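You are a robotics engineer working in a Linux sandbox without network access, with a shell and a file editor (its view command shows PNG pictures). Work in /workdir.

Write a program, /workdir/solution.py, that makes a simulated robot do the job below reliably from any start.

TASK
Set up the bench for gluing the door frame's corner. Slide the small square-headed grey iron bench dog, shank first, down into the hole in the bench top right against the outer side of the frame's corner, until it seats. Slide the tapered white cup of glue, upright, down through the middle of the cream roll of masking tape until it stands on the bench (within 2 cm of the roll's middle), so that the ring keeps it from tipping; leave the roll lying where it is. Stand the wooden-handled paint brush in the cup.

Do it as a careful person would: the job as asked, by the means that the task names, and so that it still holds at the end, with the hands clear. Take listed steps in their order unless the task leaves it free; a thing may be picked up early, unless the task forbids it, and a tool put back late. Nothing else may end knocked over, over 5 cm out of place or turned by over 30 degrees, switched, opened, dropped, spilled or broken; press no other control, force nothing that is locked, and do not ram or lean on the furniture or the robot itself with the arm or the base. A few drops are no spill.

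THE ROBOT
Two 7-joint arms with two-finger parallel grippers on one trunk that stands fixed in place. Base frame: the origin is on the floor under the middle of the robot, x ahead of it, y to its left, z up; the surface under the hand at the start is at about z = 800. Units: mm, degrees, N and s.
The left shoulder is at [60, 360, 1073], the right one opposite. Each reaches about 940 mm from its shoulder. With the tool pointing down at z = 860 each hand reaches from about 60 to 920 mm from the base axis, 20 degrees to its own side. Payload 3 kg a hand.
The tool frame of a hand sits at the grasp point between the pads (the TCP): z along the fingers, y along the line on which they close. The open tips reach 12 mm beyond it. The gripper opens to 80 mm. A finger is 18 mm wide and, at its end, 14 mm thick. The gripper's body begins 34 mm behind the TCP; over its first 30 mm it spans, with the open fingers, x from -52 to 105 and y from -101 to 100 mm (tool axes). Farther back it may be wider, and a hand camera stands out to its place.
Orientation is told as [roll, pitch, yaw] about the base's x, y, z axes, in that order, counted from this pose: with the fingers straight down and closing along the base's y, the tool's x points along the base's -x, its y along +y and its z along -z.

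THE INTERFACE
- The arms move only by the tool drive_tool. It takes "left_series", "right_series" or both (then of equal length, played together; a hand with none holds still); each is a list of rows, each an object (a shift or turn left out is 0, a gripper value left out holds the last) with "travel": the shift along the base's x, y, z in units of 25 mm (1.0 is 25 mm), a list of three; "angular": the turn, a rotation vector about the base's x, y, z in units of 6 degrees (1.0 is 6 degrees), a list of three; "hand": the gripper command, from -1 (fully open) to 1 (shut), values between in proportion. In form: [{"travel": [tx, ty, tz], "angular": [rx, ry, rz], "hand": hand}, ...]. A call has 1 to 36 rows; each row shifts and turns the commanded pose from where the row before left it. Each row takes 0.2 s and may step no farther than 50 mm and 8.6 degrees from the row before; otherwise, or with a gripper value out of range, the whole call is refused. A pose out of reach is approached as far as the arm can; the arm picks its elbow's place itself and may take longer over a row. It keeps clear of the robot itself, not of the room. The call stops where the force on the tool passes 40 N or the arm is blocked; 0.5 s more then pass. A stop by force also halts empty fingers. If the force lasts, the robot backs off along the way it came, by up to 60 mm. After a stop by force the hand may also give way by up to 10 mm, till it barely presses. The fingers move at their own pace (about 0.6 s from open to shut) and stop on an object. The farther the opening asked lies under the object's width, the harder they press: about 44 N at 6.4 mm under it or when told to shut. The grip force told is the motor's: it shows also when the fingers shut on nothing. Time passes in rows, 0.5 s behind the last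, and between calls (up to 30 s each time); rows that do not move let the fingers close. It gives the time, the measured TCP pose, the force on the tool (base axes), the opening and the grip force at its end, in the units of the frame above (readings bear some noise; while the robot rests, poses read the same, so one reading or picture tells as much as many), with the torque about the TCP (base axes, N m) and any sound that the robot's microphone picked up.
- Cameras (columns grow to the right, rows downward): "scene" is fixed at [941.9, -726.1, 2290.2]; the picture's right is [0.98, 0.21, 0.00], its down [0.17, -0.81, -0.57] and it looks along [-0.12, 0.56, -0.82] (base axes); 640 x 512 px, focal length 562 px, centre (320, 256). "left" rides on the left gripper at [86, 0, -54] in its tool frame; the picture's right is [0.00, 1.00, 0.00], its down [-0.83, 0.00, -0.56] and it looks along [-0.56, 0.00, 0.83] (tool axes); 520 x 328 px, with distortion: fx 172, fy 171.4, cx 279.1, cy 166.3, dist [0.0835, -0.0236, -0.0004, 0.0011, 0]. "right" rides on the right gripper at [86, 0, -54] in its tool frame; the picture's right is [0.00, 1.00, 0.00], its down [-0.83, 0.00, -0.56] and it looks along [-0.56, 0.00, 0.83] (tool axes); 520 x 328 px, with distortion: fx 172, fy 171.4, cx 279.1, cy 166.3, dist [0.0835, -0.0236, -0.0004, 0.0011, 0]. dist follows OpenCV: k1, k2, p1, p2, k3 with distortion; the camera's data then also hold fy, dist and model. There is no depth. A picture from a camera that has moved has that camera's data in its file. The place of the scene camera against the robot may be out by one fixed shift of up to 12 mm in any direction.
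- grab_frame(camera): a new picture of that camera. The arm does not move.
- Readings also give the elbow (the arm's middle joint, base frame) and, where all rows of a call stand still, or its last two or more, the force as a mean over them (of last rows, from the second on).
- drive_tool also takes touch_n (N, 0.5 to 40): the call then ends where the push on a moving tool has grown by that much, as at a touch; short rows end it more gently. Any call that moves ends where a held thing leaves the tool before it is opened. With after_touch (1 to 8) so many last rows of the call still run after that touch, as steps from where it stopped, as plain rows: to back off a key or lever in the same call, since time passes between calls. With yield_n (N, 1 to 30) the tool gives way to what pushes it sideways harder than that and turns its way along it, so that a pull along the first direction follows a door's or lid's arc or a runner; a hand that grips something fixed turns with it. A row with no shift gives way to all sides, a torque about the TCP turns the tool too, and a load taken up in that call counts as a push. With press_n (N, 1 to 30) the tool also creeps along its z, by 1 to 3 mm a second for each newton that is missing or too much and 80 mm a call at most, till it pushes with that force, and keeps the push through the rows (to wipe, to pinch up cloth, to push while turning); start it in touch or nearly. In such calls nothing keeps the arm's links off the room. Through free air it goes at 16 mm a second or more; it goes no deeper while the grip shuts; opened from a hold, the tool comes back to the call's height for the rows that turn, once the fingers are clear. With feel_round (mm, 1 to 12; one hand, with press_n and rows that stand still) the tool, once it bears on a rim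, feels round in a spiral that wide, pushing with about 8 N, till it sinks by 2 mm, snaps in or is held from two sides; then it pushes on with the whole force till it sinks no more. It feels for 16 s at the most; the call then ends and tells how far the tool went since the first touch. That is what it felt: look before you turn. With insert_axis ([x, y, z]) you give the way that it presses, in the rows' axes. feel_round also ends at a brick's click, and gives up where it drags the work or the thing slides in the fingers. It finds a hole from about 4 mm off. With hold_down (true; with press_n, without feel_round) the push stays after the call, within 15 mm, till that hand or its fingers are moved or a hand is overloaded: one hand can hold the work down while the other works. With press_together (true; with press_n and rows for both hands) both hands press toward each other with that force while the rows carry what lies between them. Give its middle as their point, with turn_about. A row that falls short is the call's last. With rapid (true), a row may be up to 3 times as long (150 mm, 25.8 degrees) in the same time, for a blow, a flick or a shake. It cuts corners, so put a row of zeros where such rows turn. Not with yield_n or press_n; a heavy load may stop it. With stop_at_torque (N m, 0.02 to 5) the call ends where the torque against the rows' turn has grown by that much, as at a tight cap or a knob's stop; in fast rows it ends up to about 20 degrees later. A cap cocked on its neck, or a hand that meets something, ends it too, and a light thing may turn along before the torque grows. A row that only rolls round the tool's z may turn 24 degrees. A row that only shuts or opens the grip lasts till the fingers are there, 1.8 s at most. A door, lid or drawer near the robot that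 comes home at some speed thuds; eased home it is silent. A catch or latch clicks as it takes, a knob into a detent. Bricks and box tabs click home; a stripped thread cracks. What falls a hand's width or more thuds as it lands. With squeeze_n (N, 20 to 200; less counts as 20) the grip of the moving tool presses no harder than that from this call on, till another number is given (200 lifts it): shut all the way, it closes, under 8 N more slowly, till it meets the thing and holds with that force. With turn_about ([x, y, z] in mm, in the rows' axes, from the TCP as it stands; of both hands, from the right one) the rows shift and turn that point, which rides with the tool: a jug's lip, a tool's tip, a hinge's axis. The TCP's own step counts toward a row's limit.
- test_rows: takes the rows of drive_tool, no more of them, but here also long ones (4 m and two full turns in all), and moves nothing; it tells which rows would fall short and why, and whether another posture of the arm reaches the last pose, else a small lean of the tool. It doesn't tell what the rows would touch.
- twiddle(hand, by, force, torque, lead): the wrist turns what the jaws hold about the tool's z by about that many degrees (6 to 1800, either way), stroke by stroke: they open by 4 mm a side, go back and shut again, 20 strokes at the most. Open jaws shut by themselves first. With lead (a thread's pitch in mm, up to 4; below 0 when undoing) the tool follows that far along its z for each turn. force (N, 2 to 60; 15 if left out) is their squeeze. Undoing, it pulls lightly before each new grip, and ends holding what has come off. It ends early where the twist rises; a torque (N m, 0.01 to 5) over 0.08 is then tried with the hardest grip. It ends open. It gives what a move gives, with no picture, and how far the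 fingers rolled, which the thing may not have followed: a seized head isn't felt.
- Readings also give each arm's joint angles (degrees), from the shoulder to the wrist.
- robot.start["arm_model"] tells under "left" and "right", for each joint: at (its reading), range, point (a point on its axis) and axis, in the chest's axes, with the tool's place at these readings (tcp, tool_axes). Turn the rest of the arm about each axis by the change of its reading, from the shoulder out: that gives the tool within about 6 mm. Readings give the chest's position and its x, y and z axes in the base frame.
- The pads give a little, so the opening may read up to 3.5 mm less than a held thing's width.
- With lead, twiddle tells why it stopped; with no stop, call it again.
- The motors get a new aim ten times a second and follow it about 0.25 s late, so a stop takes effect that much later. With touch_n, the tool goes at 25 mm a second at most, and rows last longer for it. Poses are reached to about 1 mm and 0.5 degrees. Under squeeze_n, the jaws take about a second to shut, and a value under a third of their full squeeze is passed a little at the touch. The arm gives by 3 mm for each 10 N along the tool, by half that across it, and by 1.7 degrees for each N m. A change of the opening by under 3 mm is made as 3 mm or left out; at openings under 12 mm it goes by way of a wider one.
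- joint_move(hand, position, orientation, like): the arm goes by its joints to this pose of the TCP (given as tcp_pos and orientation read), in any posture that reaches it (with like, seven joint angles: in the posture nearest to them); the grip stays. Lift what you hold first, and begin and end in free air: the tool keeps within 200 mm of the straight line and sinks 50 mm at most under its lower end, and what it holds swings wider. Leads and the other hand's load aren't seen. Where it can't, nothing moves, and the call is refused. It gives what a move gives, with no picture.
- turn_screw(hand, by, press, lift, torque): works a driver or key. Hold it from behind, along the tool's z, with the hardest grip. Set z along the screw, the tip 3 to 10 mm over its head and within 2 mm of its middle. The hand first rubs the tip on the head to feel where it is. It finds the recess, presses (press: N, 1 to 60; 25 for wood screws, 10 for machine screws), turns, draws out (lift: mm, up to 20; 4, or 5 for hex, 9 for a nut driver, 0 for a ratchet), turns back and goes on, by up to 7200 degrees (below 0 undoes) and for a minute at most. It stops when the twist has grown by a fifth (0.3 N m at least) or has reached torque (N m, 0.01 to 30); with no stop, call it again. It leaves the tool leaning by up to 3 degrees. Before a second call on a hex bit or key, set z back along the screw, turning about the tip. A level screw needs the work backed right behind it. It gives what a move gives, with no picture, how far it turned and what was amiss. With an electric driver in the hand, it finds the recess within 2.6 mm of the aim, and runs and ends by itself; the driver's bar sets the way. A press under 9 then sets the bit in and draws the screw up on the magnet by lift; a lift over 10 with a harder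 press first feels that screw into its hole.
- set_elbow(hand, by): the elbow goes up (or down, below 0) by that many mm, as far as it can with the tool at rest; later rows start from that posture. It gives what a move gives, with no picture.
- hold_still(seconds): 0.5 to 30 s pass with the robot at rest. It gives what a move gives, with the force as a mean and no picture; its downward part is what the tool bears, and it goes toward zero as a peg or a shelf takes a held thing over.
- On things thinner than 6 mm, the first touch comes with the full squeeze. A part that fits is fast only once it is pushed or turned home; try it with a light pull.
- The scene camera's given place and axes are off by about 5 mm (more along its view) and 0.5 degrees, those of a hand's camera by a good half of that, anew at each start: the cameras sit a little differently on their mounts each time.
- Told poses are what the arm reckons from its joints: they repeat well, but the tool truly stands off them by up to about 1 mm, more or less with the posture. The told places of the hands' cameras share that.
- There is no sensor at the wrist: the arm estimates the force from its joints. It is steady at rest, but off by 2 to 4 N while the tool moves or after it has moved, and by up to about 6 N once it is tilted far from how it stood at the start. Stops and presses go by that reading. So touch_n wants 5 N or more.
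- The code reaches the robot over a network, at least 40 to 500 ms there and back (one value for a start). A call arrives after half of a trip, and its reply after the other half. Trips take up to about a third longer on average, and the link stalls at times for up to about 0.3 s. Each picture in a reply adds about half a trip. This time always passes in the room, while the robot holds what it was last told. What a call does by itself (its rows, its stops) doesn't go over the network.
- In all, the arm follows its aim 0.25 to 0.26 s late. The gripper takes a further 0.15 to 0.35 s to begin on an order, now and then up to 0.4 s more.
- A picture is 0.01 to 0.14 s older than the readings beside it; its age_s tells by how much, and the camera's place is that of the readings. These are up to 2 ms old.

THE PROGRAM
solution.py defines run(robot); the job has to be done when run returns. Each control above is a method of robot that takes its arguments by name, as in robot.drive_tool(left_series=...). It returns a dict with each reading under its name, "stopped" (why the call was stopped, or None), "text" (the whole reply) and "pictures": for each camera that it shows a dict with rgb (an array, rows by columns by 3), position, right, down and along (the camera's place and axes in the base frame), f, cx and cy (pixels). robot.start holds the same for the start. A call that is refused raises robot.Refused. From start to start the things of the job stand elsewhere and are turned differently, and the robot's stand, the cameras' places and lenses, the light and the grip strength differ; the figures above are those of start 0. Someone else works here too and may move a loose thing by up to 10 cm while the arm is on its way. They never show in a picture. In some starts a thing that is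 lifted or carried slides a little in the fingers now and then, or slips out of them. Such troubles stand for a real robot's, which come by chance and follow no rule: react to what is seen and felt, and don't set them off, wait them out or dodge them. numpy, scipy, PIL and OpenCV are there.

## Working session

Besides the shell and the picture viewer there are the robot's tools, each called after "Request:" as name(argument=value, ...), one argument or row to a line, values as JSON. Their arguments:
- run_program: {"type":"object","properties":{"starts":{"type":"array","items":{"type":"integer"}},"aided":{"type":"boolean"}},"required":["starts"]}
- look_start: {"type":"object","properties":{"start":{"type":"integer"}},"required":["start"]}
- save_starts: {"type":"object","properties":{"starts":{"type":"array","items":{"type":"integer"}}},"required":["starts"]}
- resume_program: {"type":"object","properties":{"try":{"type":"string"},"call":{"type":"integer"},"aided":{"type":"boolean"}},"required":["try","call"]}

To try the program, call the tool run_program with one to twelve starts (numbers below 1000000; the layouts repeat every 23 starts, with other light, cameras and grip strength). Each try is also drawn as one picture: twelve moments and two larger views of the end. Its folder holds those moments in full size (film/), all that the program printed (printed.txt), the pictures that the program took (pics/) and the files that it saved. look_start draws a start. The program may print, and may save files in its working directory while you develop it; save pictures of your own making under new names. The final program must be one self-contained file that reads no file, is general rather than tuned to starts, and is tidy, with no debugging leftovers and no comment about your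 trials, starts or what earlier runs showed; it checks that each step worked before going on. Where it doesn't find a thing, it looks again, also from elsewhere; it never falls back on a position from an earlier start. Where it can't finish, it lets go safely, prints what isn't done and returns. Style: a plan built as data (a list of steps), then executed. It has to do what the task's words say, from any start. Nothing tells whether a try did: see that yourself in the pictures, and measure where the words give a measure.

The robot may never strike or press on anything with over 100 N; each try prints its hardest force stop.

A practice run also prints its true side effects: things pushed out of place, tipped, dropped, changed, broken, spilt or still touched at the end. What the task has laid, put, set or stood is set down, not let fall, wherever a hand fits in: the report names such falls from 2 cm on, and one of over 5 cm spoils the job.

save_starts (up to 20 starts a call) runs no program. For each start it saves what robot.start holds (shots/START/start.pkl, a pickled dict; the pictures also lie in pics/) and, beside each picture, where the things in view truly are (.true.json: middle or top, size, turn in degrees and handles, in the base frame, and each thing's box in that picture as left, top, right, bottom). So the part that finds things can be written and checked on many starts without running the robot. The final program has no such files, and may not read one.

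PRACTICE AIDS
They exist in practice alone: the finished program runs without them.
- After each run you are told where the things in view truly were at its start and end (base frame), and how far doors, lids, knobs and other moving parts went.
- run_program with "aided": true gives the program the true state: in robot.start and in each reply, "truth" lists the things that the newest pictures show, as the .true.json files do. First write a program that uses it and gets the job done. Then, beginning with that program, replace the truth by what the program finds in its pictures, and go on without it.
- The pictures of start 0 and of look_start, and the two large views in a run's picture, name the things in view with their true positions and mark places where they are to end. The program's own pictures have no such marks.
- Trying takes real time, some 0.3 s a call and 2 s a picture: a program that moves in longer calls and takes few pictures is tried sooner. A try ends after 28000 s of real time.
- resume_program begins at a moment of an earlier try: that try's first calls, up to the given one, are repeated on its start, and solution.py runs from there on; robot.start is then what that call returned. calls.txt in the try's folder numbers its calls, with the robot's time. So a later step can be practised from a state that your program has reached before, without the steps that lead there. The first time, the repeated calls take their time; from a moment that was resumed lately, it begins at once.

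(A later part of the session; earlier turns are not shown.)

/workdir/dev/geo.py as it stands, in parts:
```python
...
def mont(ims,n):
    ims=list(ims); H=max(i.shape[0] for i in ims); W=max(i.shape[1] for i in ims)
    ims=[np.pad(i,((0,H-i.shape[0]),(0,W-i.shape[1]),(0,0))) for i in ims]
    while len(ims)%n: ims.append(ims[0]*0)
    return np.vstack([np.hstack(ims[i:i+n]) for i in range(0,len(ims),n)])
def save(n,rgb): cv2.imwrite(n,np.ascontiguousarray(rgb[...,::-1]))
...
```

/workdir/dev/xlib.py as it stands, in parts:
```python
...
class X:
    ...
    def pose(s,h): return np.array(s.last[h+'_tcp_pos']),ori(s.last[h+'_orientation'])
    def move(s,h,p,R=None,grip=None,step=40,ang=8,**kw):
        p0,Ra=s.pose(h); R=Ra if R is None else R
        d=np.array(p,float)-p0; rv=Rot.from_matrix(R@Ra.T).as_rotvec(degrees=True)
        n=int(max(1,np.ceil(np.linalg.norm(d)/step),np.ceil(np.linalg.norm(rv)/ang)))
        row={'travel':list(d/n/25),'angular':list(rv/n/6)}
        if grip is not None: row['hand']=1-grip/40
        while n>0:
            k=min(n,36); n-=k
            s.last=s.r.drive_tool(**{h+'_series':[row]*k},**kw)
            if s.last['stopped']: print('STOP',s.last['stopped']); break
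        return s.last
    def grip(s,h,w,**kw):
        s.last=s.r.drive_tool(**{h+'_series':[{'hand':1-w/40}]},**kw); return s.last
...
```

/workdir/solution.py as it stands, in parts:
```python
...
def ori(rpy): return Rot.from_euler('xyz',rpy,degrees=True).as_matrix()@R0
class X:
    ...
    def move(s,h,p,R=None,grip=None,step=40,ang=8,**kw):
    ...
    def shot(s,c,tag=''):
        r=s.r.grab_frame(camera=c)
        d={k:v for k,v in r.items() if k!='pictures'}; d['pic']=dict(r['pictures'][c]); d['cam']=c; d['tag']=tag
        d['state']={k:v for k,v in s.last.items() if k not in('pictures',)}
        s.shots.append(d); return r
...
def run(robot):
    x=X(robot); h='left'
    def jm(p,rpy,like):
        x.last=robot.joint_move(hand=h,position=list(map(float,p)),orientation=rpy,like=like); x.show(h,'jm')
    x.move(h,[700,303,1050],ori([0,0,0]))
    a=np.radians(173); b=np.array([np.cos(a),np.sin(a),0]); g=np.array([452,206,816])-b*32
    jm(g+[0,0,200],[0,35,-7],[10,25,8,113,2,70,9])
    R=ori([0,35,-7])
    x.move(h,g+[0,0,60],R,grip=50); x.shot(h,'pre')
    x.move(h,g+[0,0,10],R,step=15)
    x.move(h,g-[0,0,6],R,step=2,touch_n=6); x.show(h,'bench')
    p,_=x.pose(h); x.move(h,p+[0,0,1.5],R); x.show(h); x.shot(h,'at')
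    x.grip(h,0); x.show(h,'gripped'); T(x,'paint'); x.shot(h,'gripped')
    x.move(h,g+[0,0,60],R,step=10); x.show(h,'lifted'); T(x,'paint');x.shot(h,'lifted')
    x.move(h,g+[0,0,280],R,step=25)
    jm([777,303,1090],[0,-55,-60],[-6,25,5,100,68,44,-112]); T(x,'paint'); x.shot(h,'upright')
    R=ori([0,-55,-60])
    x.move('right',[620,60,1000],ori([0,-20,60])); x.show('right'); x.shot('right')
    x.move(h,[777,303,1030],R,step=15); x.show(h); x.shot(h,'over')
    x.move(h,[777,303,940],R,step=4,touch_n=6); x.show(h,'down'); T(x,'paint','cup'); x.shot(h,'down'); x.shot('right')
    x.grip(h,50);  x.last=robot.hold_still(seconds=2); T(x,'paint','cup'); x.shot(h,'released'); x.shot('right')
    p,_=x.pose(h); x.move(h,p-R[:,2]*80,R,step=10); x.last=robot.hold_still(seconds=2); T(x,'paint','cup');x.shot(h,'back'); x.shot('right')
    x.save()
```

```bash
cd /workdir/dev; python3 -c "
import pickle
from geo import *
S=pickle.load(open('../runs/006_start0/shots.pkl','rb'))
for s in S[:3]:
    print(s['tag'],[o['centre'] for o in s['truth'] if 'paint' in o['name']])
import cv2
save('a.png',mont([s['pic']['rgb'] for s in S[:3]],3))
"; cat ../runs/006_start0/calls.txt | sed -n 80,92p
```

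```text
pre [[449.0, 131.0, 808.0]]
at [[449.0, 124.0, 808.0]]
gripped [[449.0, 124.0, 808.0]]
80 128.4 s drive_tool
81 128.8 s grab_frame
82 129.4 s grab_frame
83 131.1 s drive_tool
84 133.2 s drive_tool
85 134.9 s joint_move
86 136.5 s drive_tool
87 136.9 s grab_frame
88 138.9 s drive_tool
89 141.5 s drive_tool
90 142.5 s drive_tool
91 142.9 s grab_frame
92 144.9 s drive_tool
```

View /workdir/dev/a.png

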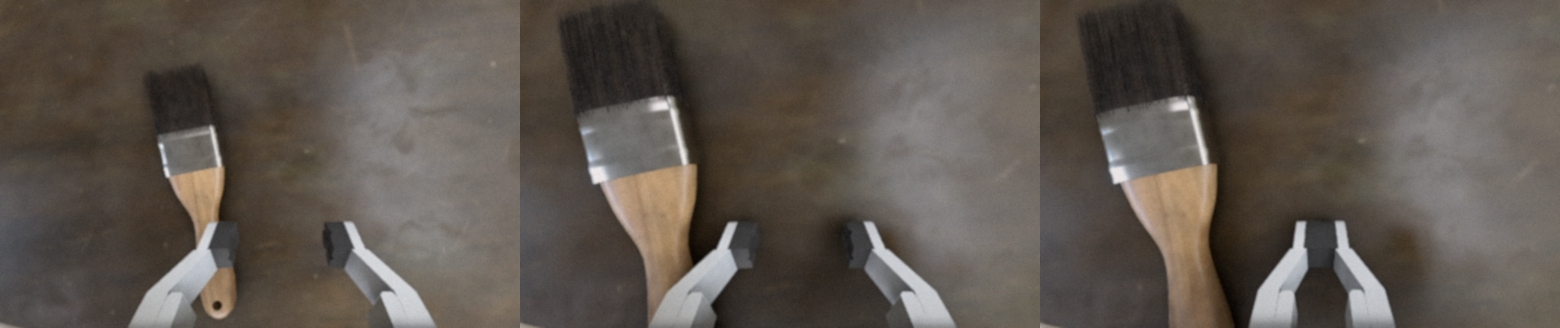

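```bash
cd /workdir/dev; python3 - <<'E'
s=open('../solution.py').read()
s=s.replace("""    x.move(h,g+[0,0,10],R,step=15)
""","""    x.move(h,g+[0,0,61],R)
    o=[o for o in x.shot(h)['truth'] if 'paint' in o['name']][0]; print(o)
    a=np.radians(o['yaw']); b=np.array([np.cos(a),np.sin(a),0]); g=np.array(o['centre'])+[0,0,8]-b*32
    R=ori([0,35,o['yaw']+180]); x.move(h,g+[0,0,60],R)
    x.move(h,g+[0,0,10],R,step=15)
""")
open('../solution.py','w').write(s)
E
```

```text
(no output)
```

Request:
resume_program(
  try="005_start0",
  call=83,
  aided=true,
)

```text
start 0: the program ran to its end; ended at 187 s after 39 calls; force stops 0; side effects: none; picture: runs/007_start0/film.png
truly, at the start (base frame, mm): iron bench dog middle [454.0, -259.0, 837.0], turned 21.0 degrees; dog hole top [598.0, -80.0, 760.0], turned -90.0 degrees; glue cup middle [455.0, -90.0, 838.0], turned 171.0 degrees; bench end top [1080.0, 550.0, 800.0], turned -90.0 degrees; paint brush middle [452.0, 206.0, 808.0], turned 173.0 degrees; masking tape middle [777.0, 303.0, 812.0], turned -90.0 degrees; tape measure middle [537.0, -440.0, 833.0], turned -90.0 degrees
truly, at the end (base frame, mm): iron bench dog middle [597.0, -80.0, 797.0], turned 0.0 degrees; glue cup middle [777.0, 303.0, 838.0], turned 170.0 degrees; bench end top [1080.0, 550.0, 800.0], turned -90.0 degrees; paint brush middle [455.0, 135.0, 808.0], turned -157.0 degrees; masking tape middle [777.0, 303.0, 812.0], turned -90.0 degrees; brush water pot middle [890.0, 520.0, 847.0], turned -90.0 degrees; tin lid middle [1010.0, 400.0, 803.0], turned -90.0 degrees; wooden wedge middle [825.0, 751.0, 809.0], turned -2.0 degrees
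8.0]]}
STOP stopped in row 9 (left hand): the force on the tool changed by as much as was asked; the commanded pose now lies on the row's line, as far along as the tool got
bench t 144.5 [480.8, 127.6, 815.3] [0.3, 35.1, 6.2] F [-0.8, -0.4, -1.2] T [-0.19, 0.04, -0.16] w 50.5 0.0 q [11.0, 30.3, 12.7, 116.9, 11.2, 64.9, 22.3] stopped in row 9 (left hand): the force on the tool changed by as much as was asked; the commanded pose now lies on the row's line, as far along as the tool got
 t 145.6 [480.9, 127.7, 816.3] [0.4, 35.1, 6.3] F [-0.7, -0.7, -1.6] T [-0.14, 0.01, -0.23] w 50.5 0.0 q [11.0, 30.1, 12.7, 117.0, 11.1, 65.0, 22.4] None
gripped t 148.1 [480.9, 128.1, 817.5] [0.0, 35.0, 6.1] F [-0.1, -0.3, 1.8] T [-0.17, 0.04, -0.18] w 21.9 44.1 q [10.8, 29.9, 12.7, 117.1, 11.4, 65.0, 22.1] None
    paint brush [444.0, 124.0, 808.0] -174.0 0 [800.0, 817.0] [[508.0, 131.0, 808.0]]
STOP stopped in row 6 (left hand): the held thing left the tool; the commanded pose is now the measured one
lifted t 151.5 [480.6, 127.5, 875.9] [-0.1, 35.0, 6.1] F [-0.8, 0.1, -0.8] T [-0.15, 0.07, -0.18] w 0.0 33.8 q [10.2, 23.1, 13.4, 117.5, 12.2, 71.3, 22.9] stopped in row 6 (left hand): the held thing left the tool; the commanded pose is now the measured one
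    paint brush [455.0, 135.0, 808.0] -157.0 0 [800.0, 817.0] [[514.0, 160.0, 808.0]]
jm t 159.3 [776.6, 303.2, 1090.4] [-0.1, -55.2, -59.7] F [0.7, 0.9, -2.0] T [-0.48, -0.09, 0.06] w 0.0 33.7 q [-4.6, 20.6, 0.9, 98.5, 66.1, 53.2, -102.7] None
    paint brush [455.0, 135.0, 808.0] -157.0 0 [800.0, 817.0] [[514.0, 160.0, 808.0]]
 t 163.6 [620.8, 60.4, 999.2] [-0.2, -20.0, 59.9] F [-0.7, -2.8, 2.2] T [0.1, 0.12, 0.15] w 50.0 0.1 q [23.0, 23.0, 14.1, 104.8, 4.6, 34.6, -28.2] None
 t 165.9 [777.1, 302.3, 1029.6] [0.0, -54.9, -60.2] F [0.3, 1.0, -1.4] T [-0.37, -0.01, 0.22] w 0.0 34.1 q [-5.1, 25.0, 2.1, 100.0, 69.4, 50.5, -109.2] None
down t 171.8 [777.6, 302.5, 940.3] [0.1, -54.8, -60.3] F [1.1, 0.5, -1.2] T [-0.37, 0.08, 0.08] w 0.0 34.1 q [-6.3, 33.0, 4.0, 99.8, 74.7, 47.1, -118.5] None
    glue cup [777.0, 303.0, 838.0] 170.0 0 [800.0, 875.0] None
    paint brush [455.0, 135.0, 808.0] -157.0 0 [800.0, 817.0] [[514.0, 160.0, 808.0]]
    glue cup [777.0, 303.0, 838.0] 170.0 0 [800.0, 875.0] None
    paint brush [455.0, 135.0, 808.0] -157.0 0 [800.0, 817.0] [[514.0, 160.0, 808.0]]
    glue cup [777.0, 303.0, 838.0] 170.0 0 [800.0, 875.0] None
    paint brush [455.0, 135.0, 808.0] -157.0 0 [800.0, 817.0] [[514.0, 160.0, 808.0]]
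```

```bash
cd /workdir/dev; python3 -c "
import pickle
from geo import *
S=pickle.load(open('../runs/007_start0/shots.pkl','rb'))
save('a.png',mont([s['pic']['rgb'] for s in S[3:]],4))
"
```

```text
(no output)
```

View /workdir/dev/a.png

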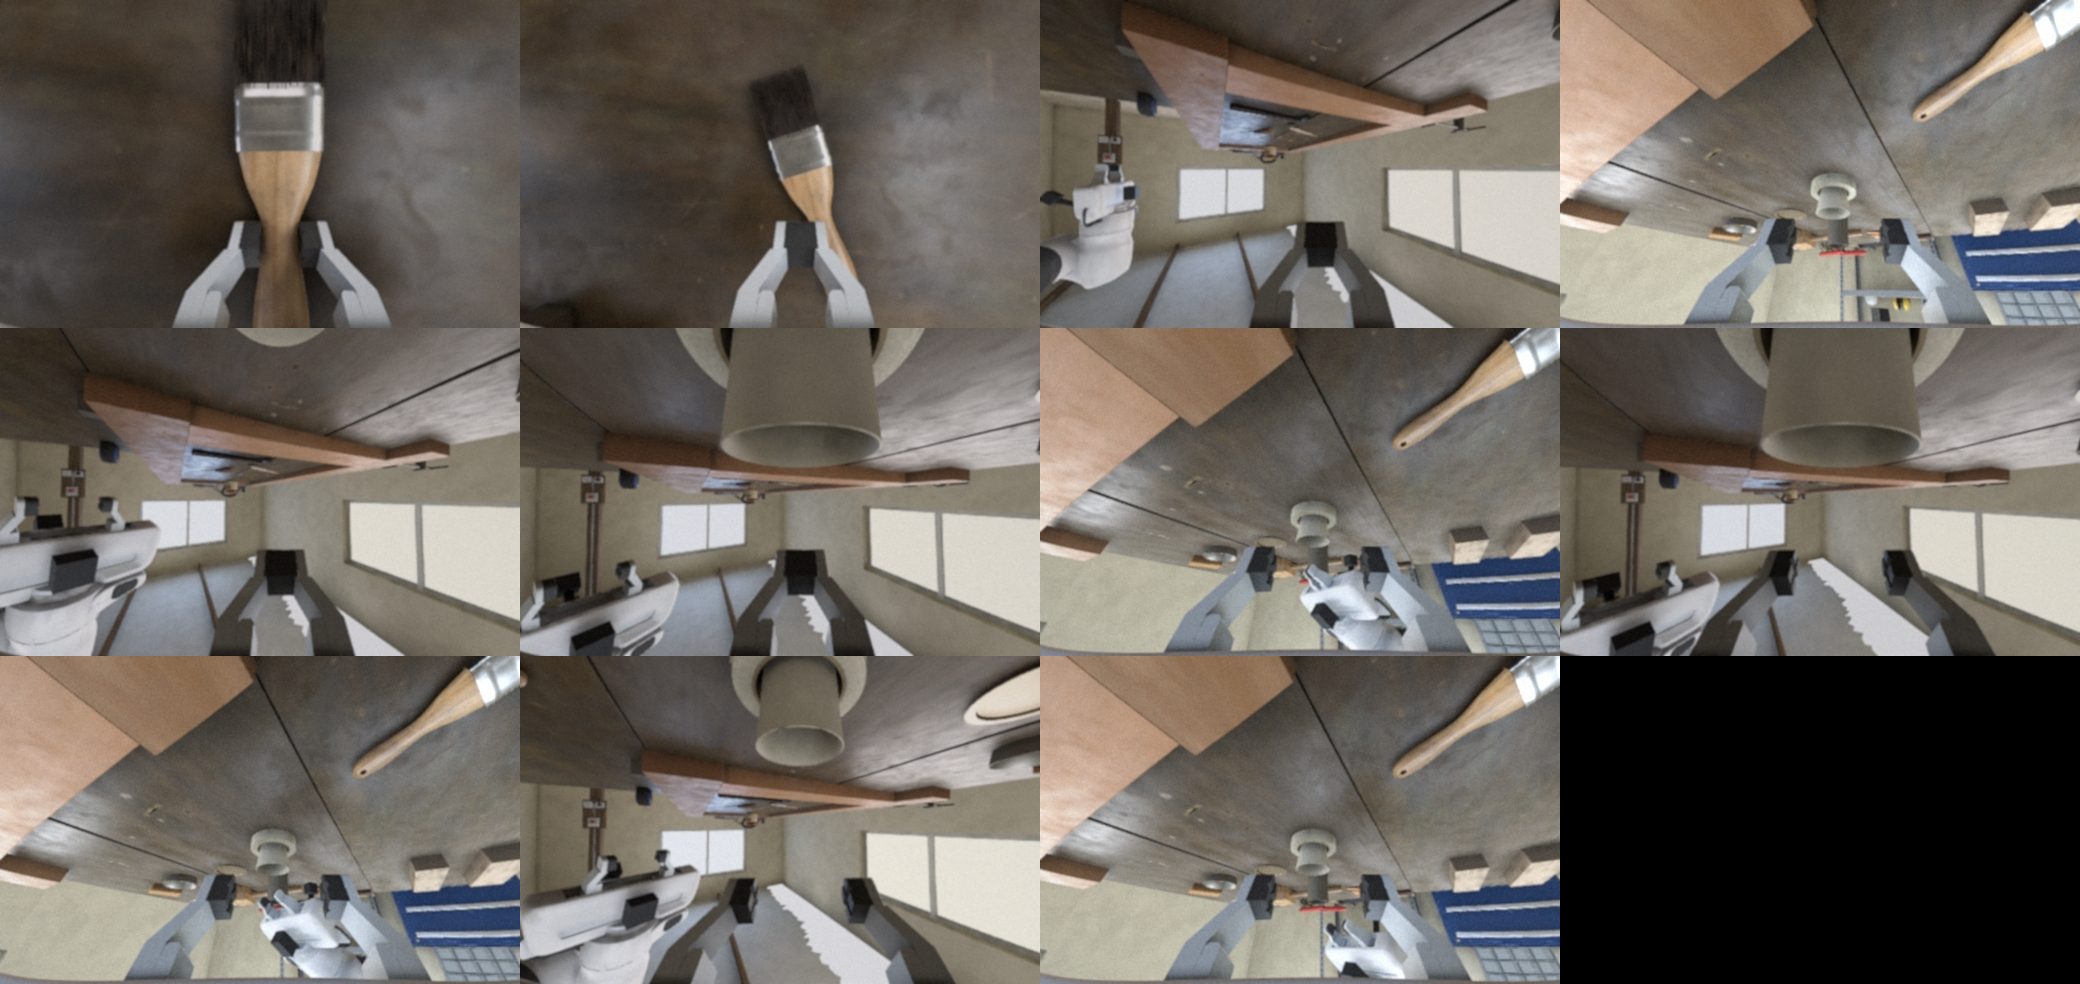

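```bash
cd /workdir/dev; cat > ../solution.py <<E
$(cat xlib.py)
def rot(v): return Rot.from_rotvec(v,degrees=True).as_matrix()
def B(x,h,tag):
    o=[o for o in x.shot(h,tag)['truth'] if 'paint' in o['name']][0]
    p,R=x.pose(h); c=np.array(o['centre']); hd=np.array(o['handles'][0]); b=(c-hd)/np.linalg.norm(c-hd)
    cl=R.T@(c-p); bl=R.T@b
    print('  ',tag,'w',x.last[h+'_grip_width'],'z',p[2],'centre in tool',cl.round(1),'ang',np.degrees(np.arctan2(bl[2],bl[0])).round(1),np.degrees(np.arcsin(bl[1])).round(1),'tilt',o['tilt'],o['foot_top_z'])
    return o
def run(robot):
    x=X(robot); h='left'
    x.move(h,[500,200,1000],ori([0,0,0])); x.move(h,[480,200,880],grip=50); x.last=robot.hold_still(seconds=3)
    for s,th in((78,35),(45,35),(78,15),(45,15),(78,0),(120,35),(120,15),(35,25)):
        o=B(x,h,'look'); print('CONFIG',s,th)
        a=np.radians(o['yaw']); b=np.array([np.cos(a),np.sin(a),0]); g=np.array(o['centre'])+[0,0,8]+b*(s-110)
        R=ori([0,th,o['yaw']+180]); x.move(h,g+[0,0,60],R,grip=60); x.move(h,g+[0,0,8],R,step=15)
        x.move(h,g-[0,0,9],R,step=2,touch_n=6); p,_=x.pose(h)
        x.move(h,p+[0,0,1],R); B(x,h,'at'); x.grip(h,0); B(x,h,'gripped')
        x.move(h,p+[0,0,70],R,step=10); B(x,h,'lifted')
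        if x.last[h+'_grip_width']>5:
            x.last=robot.hold_still(seconds=4); B(x,h,'held')
            x.move(h,p+[0,0,1.5],R,step=8)
        x.grip(h,60); x.move(h,p+[0,0,70],R,step=20)
    x.save()
E
```

```text
(no output)
```

Request:
resume_program(
  try="005_start0",
  call=83,
  aided=true,
)

```text
start 0: the program ran to its end; ended at 326 s after 120 calls; force stops 0; side effects: none; picture: runs/008_start0/film.png
truly, at the start (base frame, mm): iron bench dog middle [454.0, -259.0, 837.0], turned 21.0 degrees; dog hole top [598.0, -80.0, 760.0], turned -90.0 degrees; glue cup middle [455.0, -90.0, 838.0], turned 171.0 degrees; bench end top [1080.0, 550.0, 800.0], turned -90.0 degrees; paint brush middle [452.0, 206.0, 808.0], turned 173.0 degrees; masking tape middle [777.0, 303.0, 812.0], turned -90.0 degrees; tape measure middle [537.0, -440.0, 833.0], turned -90.0 degrees
truly, at the end (base frame, mm): iron bench dog middle [597.0, -80.0, 797.0], turned 0.0 degrees; dog hole top [598.0, -80.0, 760.0], turned -90.0 degrees; glue cup middle [763.0, 306.0, 838.0], turned -172.0 degrees; bench end top [1080.0, 550.0, 800.0], turned -90.0 degrees; paint brush middle [454.0, 114.0, 808.0], turned -169.0 degrees; tape measure middle [537.0, -440.0, 833.0], turned -90.0 degrees; masking tape middle [762.0, 301.0, 812.0], turned -91.0 degrees
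tilt 0 [800.0, 817.0]
CONFIG 78 0
STOP stopped in row 9 (left hand): the force on the tool changed by as much as was asked; the commanded pose now lies on the row's line, as far along as the tool got
   at w 60.0 z 813.7 centre in tool [31.5 -0.1  5.6] ang -0.1 0.2 tilt 0 [800.0, 817.0]
   gripped w 24.3 z 813.8 centre in tool [31.5  0.1  5.7] ang -0.1 0.2 tilt 0 [800.0, 817.0]
   lifted w 24.3 z 881.6 centre in tool [31.2  0.   4.8] ang -0.6 0.2 tilt 0 [868.0, 886.0]
   held w 24.3 z 882.1 centre in tool [31.2  0.2  5.2] ang -0.7 0.2 tilt 0 [868.0, 886.0]
   look w 60.4 z 882.6 centre in tool [31.  -0.7 74.8] ang 0.3 -0.6 tilt 0 [800.0, 817.0]
CONFIG 120 35
STOP stopped in row 6 (left hand): the force on the tool changed by as much as was asked; the commanded pose now lies on the row's line, as far along as the tool got
   at w 60.4 z 816.3 centre in tool [-12.8   0.5   1.2] ang 35.1 -0.6 tilt 0 [800.0, 817.0]
   gripped w 50.2 z 816.3 centre in tool [-12.9   0.6   1.1] ang 35.1 -0.6 tilt 0 [800.0, 817.0]
   lifted w 50.2 z 884.9 centre in tool [-11.8   0.6   0.1] ang 34.1 0.3 tilt 0 [869.0, 887.0]
   held w 50.2 z 885.7 centre in tool [-12.3   0.6   0.8] ang 34.1 0.3 tilt 0 [869.0, 886.0]
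   look w 60.0 z 885.6 centre in tool [-52.   -0.1  58.3] ang 34.9 -0.5 tilt 0 [800.0, 817.0]
CONFIG 120 15
STOP stopped in row 8 (left hand): the force on the tool changed by as much as was asked; the commanded pose now lies on the row's line, as far along as the tool got
   at w 60.0 z 815.3 centre in tool [-11.6  -0.3   4.5] ang 14.7 -0.4 tilt 0 [800.0, 817.0]
   gripped w 50.2 z 815.3 centre in tool [-11.8   0.9   4.5] ang 14.7 -0.8 tilt 0 [800.0, 817.0]
   lifted w 50.2 z 884.8 centre in tool [-11.7   0.3   4.9] ang 14.1 -0.4 tilt 0 [868.0, 887.0]
   held w 50.2 z 884.7 centre in tool [-11.5   0.4   3.9] ang 13.2 -0.4 tilt 0 [868.0, 887.0]
   look w 60.2 z 885.2 centre in tool [-29.3  -0.7  72.1] ang 14.8 -0.2 tilt 0 [800.0, 817.0]
CONFIG 35 25
STOP stopped in row 8 (left hand): the force on the tool changed by as much as was asked; the commanded pose now lies on the row's line, as far along as the tool got
   at w 60.2 z 816.1 centre in tool [65.   0.4 39.3] ang 25.0 -0.6 tilt 0 [800.0, 817.0]
   gripped w 30.2 z 815.9 centre in tool [64.2  0.1 38.6] ang 25.0 0.4 tilt 0 [800.0, 817.0]
   lifted w 30.2 z 885.3 centre in tool [64.2  0.3 38.8] ang 24.8 0.0 tilt 0 [868.0, 886.0]
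   held w 30.2 z 885.2 centre in tool [64.2  0.4 38.7] ang 24.8 0.0 tilt 0 [868.0, 886.0]
```

```bash
cd /workdir; grep -v 'force on the tool changed' $(ls -d runs/* | tail -1)/printed.txt | cut -c1-160
```

```text
   look w 50.5 z 879.6 centre in tool [ 32.  -75.8  71.8] ang 0.1 -5.1 tilt 0 [800.0, 817.0]
CONFIG 78 35
   at w 60.4 z 816.3 centre in tool [21.1 -0.1 25. ] ang 35.1 0.3 tilt 0 [800.0, 817.0]
   gripped w 22.2 z 817.2 centre in tool [26.8 -0.4 30. ] ang 35.0 -0.5 tilt 0 [800.0, 817.0]
   lifted w 21.9 z 884.3 centre in tool [24.5  0.  32.1] ang 38.5 -0.0 tilt 4 [857.0, 888.0]
   held w 21.9 z 884.1 centre in tool [24.4 -0.1 31.8] ang 38.5 -0.0 tilt 4 [857.0, 888.0]
   look w 59.9 z 883.0 centre in tool [-11.7   0.3  83.2] ang 34.7 0.3 tilt 0 [800.0, 817.0]
CONFIG 45 35
   at w 59.9 z 816.5 centre in tool [48.7  0.2 44.1] ang 34.7 0.3 tilt 0 [800.0, 817.0]
   gripped w 27.9 z 816.5 centre in tool [48.6 -0.1 44. ] ang 34.7 0.2 tilt 0 [800.0, 817.0]
STOP stopped in row 7 (left hand): the held thing left the tool; the commanded pose is now the measured one
   lifted w 0.0 z 885.1 centre in tool [ 2.3 -6.2 96. ] ang 35.3 -4.5 tilt 0 [800.0, 817.0]
   look w 59.7 z 885.6 centre in tool [ 2.5 -6.8 96.5] ang 35.0 -4.4 tilt 0 [800.0, 817.0]
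CONFIG 78 15
   at w 59.7 z 815.0 centre in tool [28.7  0.3 14.9] ang 15.0 0.2 tilt 0 [800.0, 817.0]
   gripped w 26.4 z 814.7 centre in tool [27.7 -0.  14.4] ang 15.1 -0.0 tilt 0 [800.0, 817.0]
   lifted w 26.4 z 885.1 centre in tool [28.9  0.4 14.1] ang 14.1 0.2 tilt 0 [870.0, 887.0]
   held w 26.4 z 885.0 centre in tool [28.7  0.4 14.9] ang 15.0 0.2 tilt 1 [869.0, 888.0]
   look w 60.4 z 884.9 centre in tool [11.3 -1.1 82.6] ang 14.9 -0.2 tilt 0 [800.0, 817.0]
CONFIG 45 15
   at w 60.4 z 815.2 centre in tool [61.   1.  23.8] ang 15.0 -0.4 tilt 0 [800.0, 817.0]
   gripped w 28.1 z 815.6 centre in tool [59.4  0.3 23.8] ang 15.0 0.0 tilt 1 [800.0, 817.0]
   lifted w 28.1 z 884.4 centre in tool [59.9 -0.2 23.6] ang 14.0 0.0 tilt 1 [868.0, 886.0]
   held w 28.1 z 884.2 centre in tool [60.  -0.2 23.4] ang 14.0 0.0 tilt 1 [867.0, 886.0]
   look w 60.0 z 883.9 centre in tool [41.3 -0.4 89.4] ang 14.8 0.0 tilt 0 [800.0, 817.0]
CONFIG 78 0
   at w 60.0 z 813.7 centre in tool [31.5 -0.1  5.6] ang -0.1 0.2 tilt 0 [800.0, 817.0]
   gripped w 24.3 z 813.8 centre in tool [31.5  0.1  5.7] ang -0.1 0.2 tilt 0 [800.0, 817.0]
   lifted w 24.3 z 881.6 centre in tool [31.2  0.   4.8] ang -0.6 0.2 tilt 0 [868.0, 886.0]
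   held w 24.3 z 882.1 centre in tool [31.2  0.2  5.2] ang -0.7 0.2 tilt 0 [868.0, 886.0]
   look w 60.4 z 882.6 centre in tool [31.  -0.7 74.8] ang 0.3 -0.6 tilt 0 [800.0, 817.0]
CONFIG 120 35
   at w 60.4 z 816.3 centre in tool [-12.8   0.5   1.2] ang 35.1 -0.6 tilt 0 [800.0, 817.0]
   gripped w 50.2 z 816.3 centre in tool [-12.9   0.6   1.1] ang 35.1 -0.6 tilt 0 [800.0, 817.0]
   lifted w 50.2 z 884.9 centre in tool [-11.8   0.6   0.1] ang 34.1 0.3 tilt 0 [869.0, 887.0]
   held w 50.2 z 885.7 centre in tool [-12.3   0.6   0.8] ang 34.1 0.3 tilt 0 [869.0, 886.0]
   look w 60.0 z 885.6 centre in tool [-52.   -0.1  58.3] ang 34.9 -0.5 tilt 0 [800.0, 817.0]
CONFIG 120 15
   at w 60.0 z 815.3 centre in tool [-11.6  -0.3   4.5] ang 14.7 -0.4 tilt 0 [800.0, 817.0]
   gripped w 50.2 z 815.3 centre in tool [-11.8   0.9   4.5] ang 14.7 -0.8 tilt 0 [800.0, 817.0]
   lifted w 50.2 z 884.8 centre in tool [-11.7   0.3   4.9] ang 14.1 -0.4 tilt 0 [868.0, 887.0]
   held w 50.2 z 884.7 centre in tool [-11.5   0.4   3.9] ang 13.2 -0.4 tilt 0 [868.0, 887.0]
   look w 60.2 z 885.2 centre in tool [-29.3  -0.7  72.1] ang 14.8 -0.2 tilt 0 [800.0, 817.0]
CONFIG 35 25
   at w 60.2 z 816.1 centre in tool [65.   0.4 39.3] ang 25.0 -0.6 tilt 0 [800.0, 817.0]
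   gripped w 30.2 z 815.9 centre in tool [64.2  0.1 38.6] ang 25.0 0.4 tilt 0 [800.0, 817.0]
   lifted w 30.2 z 885.3 centre in tool [64.2  0.3 38.8] ang 24.8 0.0 tilt 0 [868.0, 886.0]
   held w 30.2 z 885.2 centre in tool [64.2  0.4 38.7] ang 24.8 0.0 tilt 0 [868.0, 886.0]
```

```bash
cd /workdir/dev; python3 -c "
import pickle
from geo import *
S=pickle.load(open('../runs/008_start0/shots.pkl','rb'))
prev=None
for i,s in enumerate(S):
    t=[(o['name'][:4],o['centre'],o['yaw']) for o in s['truth'] if o['name'] in('masking tape','glue cup')]
    t2=[o['centre'] for o in s['state']['truth'] if 'paint' in o['name']]
    if t!=prev or i<4: print(i,s['tag'],s['state']['time_s'],s['state']['left_tcp_pos'],t,t2)
    prev=t
"; sed -n 83,88p ../runs/008_start0/calls.txt
```

```text
0 look 139.5 [480.7, 200.1, 879.6] [('glue', [763.0, 306.0, 838.0], -172.0), ('mask', [762.0, 301.0, 812.0], -91.0)] [[449.0, 124.0, 808.0]]
1 at 147.3 [480.5, 127.2, 816.3] [('glue', [763.0, 306.0, 838.0], -172.0), ('mask', [762.0, 301.0, 812.0], -91.0)] [[449.0, 124.0, 808.0]]
2 gripped 149.6 [480.9, 127.3, 817.2] [('glue', [763.0, 306.0, 838.0], -172.0), ('mask', [762.0, 301.0, 812.0], -91.0)] [[442.0, 123.0, 808.0]]
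3 lifted 152.4 [480.2, 127.1, 884.3] [('glue', [763.0, 306.0, 838.0], -172.0), ('mask', [762.0, 301.0, 812.0], -91.0)] [[443.0, 123.0, 873.0]]
83 131.1 s drive_tool
84 133.9 s drive_tool
85 135.6 s drive_tool
86 139.5 s hold_still
87 139.9 s grab_frame
88 142.2 s drive_tool
```

```bash
cd /workdir/dev; cat > ../solution.py <<E
$(cat xlib.py)
def rot(v): return Rot.from_rotvec(v,degrees=True).as_matrix()
def O(x): return [o for o in x.last['truth'] if 'paint' in o['name']][0]
def B(x,h):
    o=O(x)
    p,R=x.pose(h); c=np.array(o['centre']); hd=np.array(o['handles'][0]); b=(c-hd)/np.linalg.norm(c-hd)
    cl=R.T@(c-p); bl=R.T@b
    return f"w{x.last[h+'_grip_width']} ({cl[0]:.0f},{cl[2]:.0f}) a{np.degrees(np.arctan2(bl[2],bl[0])):.0f} |"
def run(robot):
    x=X(robot); h='left'
    o=O(x); c=np.array(o['centre'])
    x.move(h,c+[0,0,200],ori([0,15,o['yaw']+180])); x.move(h,c+[0,0,70],grip=50); x.last=robot.hold_still(seconds=3)
    for s,th in((35,25),(78,15),(35,35),(35,15),(78,25),(50,20)):
        o=O(x); out=[f'{s},{th}']
        a=np.radians(o['yaw']); b=np.array([np.cos(a),np.sin(a),0]); g=np.array(o['centre'])+[0,0,8]+b*(s-110)
        R=ori([0,th,o['yaw']+180]); x.move(h,g+[0,0,60],R,grip=60); x.move(h,g+[0,0,8],R,step=15)
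        x.move(h,g-[0,0,9],R,step=2,touch_n=6); p,_=x.pose(h)
        x.move(h,p+[0,0,1],R); out.append(B(x,h)); x.grip(h,0); out.append(B(x,h)+str(x.last[h+'_grip_force']))
        x.move(h,p+[0,0,100],R,step=10); out.append(B(x,h))
        if x.last[h+'_grip_width']>5:
            x.move(h,p+[0,0,240],R,step=25); x.move(h,p+[0,0,240],ori([0,th-50,o['yaw']+180])); out.append(B(x,h))
            x.move(h,p+[0,0,240],R); x.move(h,p+[0,0,30],R,step=30); out.append(B(x,h))
            if x.last[h+'_grip_width']>5: x.move(h,p+[0,0,1.5],R,step=4,touch_n=8)
        x.grip(h,60); x.move(h,p+[0,0,70],R,step=20); print(*out)
E
sed -i "s/print('STOP',s.last\['stopped'\])/'changed by' in s.last['stopped'] or print('STOP',s.last['stopped'][:70],s.last[h+'_tcp_pos'])/" ../solution.py xlib.py
```

```text
(no output)
```

Request:
run_program(
  starts=[5,10,11,23],
  aided=true,
)

```text
start 5: the program ran to its end; ended at 154 s after 81 calls; force stops 0; side effects: none; picture: runs/009_start5/film.png
truly, at the start (base frame, mm): iron bench dog middle [462.0, -296.0, 837.0], turned -126.0 degrees; dog hole top [598.0, -130.0, 760.0], turned -90.0 degrees; glue cup middle [450.0, -89.0, 838.0], turned -15.0 degrees; bench end top [1080.0, 500.0, 800.0], turned -90.0 degrees; paint brush middle [462.0, 348.0, 808.0], turned 137.0 degrees; masking tape middle [662.0, 223.0, 812.0], turned -90.0 degrees; tape measure middle [537.0, -490.0, 833.0], turned -90.0 degrees
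truly, at the end (base frame, mm): iron bench dog middle [462.0, -296.0, 837.0], turned -126.0 degrees; dog hole top [598.0, -130.0, 760.0], turned -90.0 degrees; glue cup middle [450.0, -89.0, 838.0], turned -15.0 degrees; bench end top [1080.0, 500.0, 800.0], turned -90.0 degrees; paint brush middle [452.0, 354.0, 808.0], turned 138.0 degrees; masking tape middle [662.0, 223.0, 812.0], turned -90.0 degrees; packing block middle [450.0, 650.0, 820.0], turned -90.0 degrees; packing block middle [300.0, 650.0, 820.0], turned -90.0 degrees; tape measure middle [537.0, -490.0, 833.0], turned -90.0 degrees; brush water pot middle [890.0, 470.0, 847.0], turned -90.0 degrees
35,25 w60.1 (65,39) a25 | w30.4 (65,39) a25 |27.1 w30.4 (61,47) a31 | w30.4 (56,55) a37 | w30.4 (58,51) a34 |
78,15 w60.5 (29,15) a15 | w22.6 (35,15) a14 |26.9 w22.6 (35,15) a14 | w22.6 (35,16) a14 | w22.6 (35,16) a14 |
35,35 w59.7 (57,50) a35 | w30.4 (57,50) a35 |26.7 w30.4 (57,50) a35 | w30.4 (54,54) a38 | w30.4 (49,59) a43 |
35,15 w60.5 (71,26) a15 | w30.4 (71,26) a15 |27.1 w30.4 (69,31) a19 | w30.4 (66,39) a24 | w30.4 (66,40) a25 |
78,25 w60.5 (26,21) a25 | w22.6 (31,23) a25 |27.0 w22.6 (31,23) a24 | w22.6 (32,23) a24 | w22.6 (32,23) a24 |
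50,20 w59.7 (54,28) a20 | w27.7 (54,27) a20 |26.7 w27.7 (54,28) a19 | w27.3 (54,27) a20 | w27.3 (54,28) a19 |

start 10: the program ran to its end; ended at 143 s after 76 calls; force stops 0; side effects: none; picture: runs/009_start10/film.png
truly, at the start (base frame, mm): iron bench dog middle [580.0, 14.0, 837.0], turned 87.0 degrees; dog hole top [598.0, 120.0, 760.0], turned -90.0 degrees; glue cup middle [480.0, 347.0, 838.0], turned 102.0 degrees; bench end top [1080.0, 750.0, 800.0], turned -90.0 degrees; paint brush middle [513.0, 513.0, 808.0], turned 145.0 degrees; tape measure middle [537.0, -240.0, 833.0], turned -90.0 degrees
truly, at the end (base frame, mm): iron bench dog middle [580.0, 14.0, 837.0], turned 87.0 degrees; dog hole top [598.0, 120.0, 760.0], turned -90.0 degrees; glue cup middle [480.0, 347.0, 838.0], turned 102.0 degrees; bench end top [1080.0, 750.0, 800.0], turned -90.0 degrees; paint brush middle [506.0, 517.0, 808.0], turned 148.0 degrees; masking tape middle [878.0, 499.0, 812.0], turned -90.0 degrees; brush water pot middle [890.0, 720.0, 847.0], turned -90.0 degrees; tape measure middle [537.0, -240.0, 833.0], turned -90.0 degrees; packing block middle [450.0, 900.0, 820.0], turned -90.0 degrees
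STOP stopped in row 6 (left hand): the held thing left the tool; the comman [574.2, 469.7, 865.6]
35,25 w59.9 (64,39) a25 | w30.4 (64,39) a25 |29.0 w0.0 (41,83) a25 |
78,15 w59.8 (29,15) a15 | w22.7 (35,17) a15 |29.2 w22.7 (35,16) a14 | w22.7 (35,17) a14 | w22.7 (34,16) a14 |
35,35 w59.8 (57,50) a35 | w30.4 (57,50) a35 |28.9 w30.4 (58,50) a35 | w30.4 (57,51) a35 | w30.4 (51,57) a41 |
35,15 w60.5 (71,26) a15 | w30.4 (70,26) a15 |28.7 w30.4 (71,25) a14 | w30.4 (67,36) a22 | w30.4 (67,39) a25 |
78,25 w60.5 (26,20) a25 | w22.7 (32,23) a25 |29.2 w22.7 (31,25) a27 | w22.7 (31,24) a27 | w22.7 (31,25) a27 |
50,20 w59.8 (54,27) a20 | w27.5 (55,28) a20 |29.1 w27.5 (55,27) a19 | w27.5 (55,28) a20 | w27.5 (54,28) a20 |

start 11: the program ran to its end; ended at 124 s after 70 calls; force stops 0; side effects: none; picture: runs/009_start11/film.png
truly, at the start (base frame, mm): iron bench dog middle [568.0, -264.0, 837.0], turned -64.0 degrees; dog hole top [598.0, -80.0, 760.0], turned -90.0 degrees; glue cup middle [337.0, 77.0, 838.0], turned -159.0 degrees; bench end top [1080.0, 550.0, 800.0], turned -90.0 degrees; paint brush middle [513.0, 287.0, 808.0], turned 146.0 degrees; tape measure middle [537.0, -440.0, 833.0], turned -90.0 degrees
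truly, at the end (base frame, mm): iron bench dog middle [568.0, -264.0, 837.0], turned -64.0 degrees; dog hole top [598.0, -80.0, 760.0], turned -90.0 degrees; glue cup middle [337.0, 77.0, 838.0], turned -159.0 degrees; bench end top [1080.0, 550.0, 800.0], turned -90.0 degrees; paint brush middle [589.0, 376.0, 808.0], turned 138.0 degrees; masking tape middle [797.0, 220.0, 812.0], turned -90.0 degrees; brush water pot middle [890.0, 520.0, 847.0], turned -90.0 degrees; tin lid middle [1010.0, 400.0, 803.0], turned -90.0 degrees; packing block middle [450.0, 700.0, 820.0], turned -90.0 degrees; tape measure middle [537.0, -440.0, 833.0], turned -90.0 degrees
35,25 w60.1 (64,39) a25 | w0.0 (64,39) a25 |12.6 w0.0 (23,128) a25 |
78,15 w60.1 (29,15) a15 | w25.7 (30,15) a15 |24.2 w23.5 (31,20) a26 | w23.5 (31,20) a26 | w23.5 (31,21) a26 |
STOP stopped in row 7 (left hand): the held thing left the tool; the comman [608.5, 300.5, 883.9]
35,35 w60.3 (57,50) a35 | w30.6 (57,50) a35 |23.7 w0.0 (14,102) a35 |
35,15 w60.3 (71,26) a15 | w30.6 (71,26) a15 |24.0 w30.6 (71,26) a15 | w30.6 (70,29) a16 | w30.6 (68,33) a20 |
STOP stopped in row 6 (left hand): the held thing left the tool; the comman [576.4, 321.9, 1054.0]
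78,25 w60.5 (26,21) a25 | w27.7 (25,20) a25 |24.1 w23.8 (26,28) a39 | w0.0 (126,214) a-25 | w0.0 (7,44) a25 |
50,20 w60.1 (54,28) a20 | w27.3 (53,28) a20 |24.1 w27.3 (53,28) a21 | w27.3 (52,28) a21 | w27.1 (49,34) a26 |

start 23: the program ran to its end; ended at 134 s after 71 calls; force stops 0; side effects: none; picture: runs/009_start23/film.png
truly, at the start (base frame, mm): iron bench dog middle [454.0, -259.0, 837.0], turned 21.0 degrees; dog hole top [598.0, -80.0, 760.0], turned -90.0 degrees; glue cup middle [455.0, -90.0, 838.0], turned 171.0 degrees; bench end top [1080.0, 550.0, 800.0], turned -90.0 degrees; paint brush middle [452.0, 206.0, 808.0], turned 173.0 degrees; masking tape middle [777.0, 303.0, 812.0], turned -90.0 degrees; tape measure middle [537.0, -440.0, 833.0], turned -90.0 degrees
truly, at the end (base frame, mm): iron bench dog middle [454.0, -259.0, 837.0], turned 21.0 degrees; dog hole top [598.0, -80.0, 760.0], turned -90.0 degrees; glue cup middle [455.0, -90.0, 838.0], turned 171.0 degrees; bench end top [1080.0, 550.0, 800.0], turned -90.0 degrees; paint brush middle [446.0, 201.0, 808.0], turned 174.0 degrees; masking tape middle [777.0, 303.0, 812.0], turned -90.0 degrees; tape measure middle [537.0, -440.0, 833.0], turned -90.0 degrees
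35,25 w60.0 (66,38) a25 | w30.4 (66,38) a25 |34.5 w30.4 (66,38) a24 | w30.4 (65,39) a25 | w30.4 (65,40) a26 |
78,15 w60.3 (30,15) a15 | w22.9 (33,16) a15 |35.2 w22.9 (33,15) a14 | w22.9 (32,15) a15 | w22.9 (33,15) a14 |
35,35 w59.7 (57,49) a35 | w30.4 (57,49) a35 |35.0 w30.4 (58,49) a34 | w30.4 (57,50) a35 | w30.4 (53,55) a40 |
STOP stopped in row 7 (left hand): the held thing left the tool; the comman [523.8, 195.5, 877.2]
35,15 w60.3 (70,26) a15 | w30.2 (70,26) a15 |34.8 w0.0 (54,86) a15 |
78,25 w60.0 (25,20) a25 | w22.6 (31,23) a25 |34.8 w22.6 (32,22) a24 | w22.6 (31,23) a24 | w22.6 (31,24) a26 |
STOP stopped in row 4 (left hand): the held thing left the tool; the comman [503.1, 195.7, 851.1]
50,20 w59.7 (54,27) a20 | w27.3 (54,27) a20 |35.1 w0.0 (39,60) a20 |
```

```bash
cd /workdir/dev; sed -i 's/for s,th in((35,25).*/for s,th in((123,25),(123,35),(73,10),(123,15),(118,30),(73,0),(123,30),(126,25)):/; s/R,grip=60); x.move(h,g+\[0,0,8\]/R,grip=72); x.move(h,g+[0,0,8]/; s/x.grip(h,60)/x.grip(h,72)/' ../solution.py
```

```text
(no output)
```

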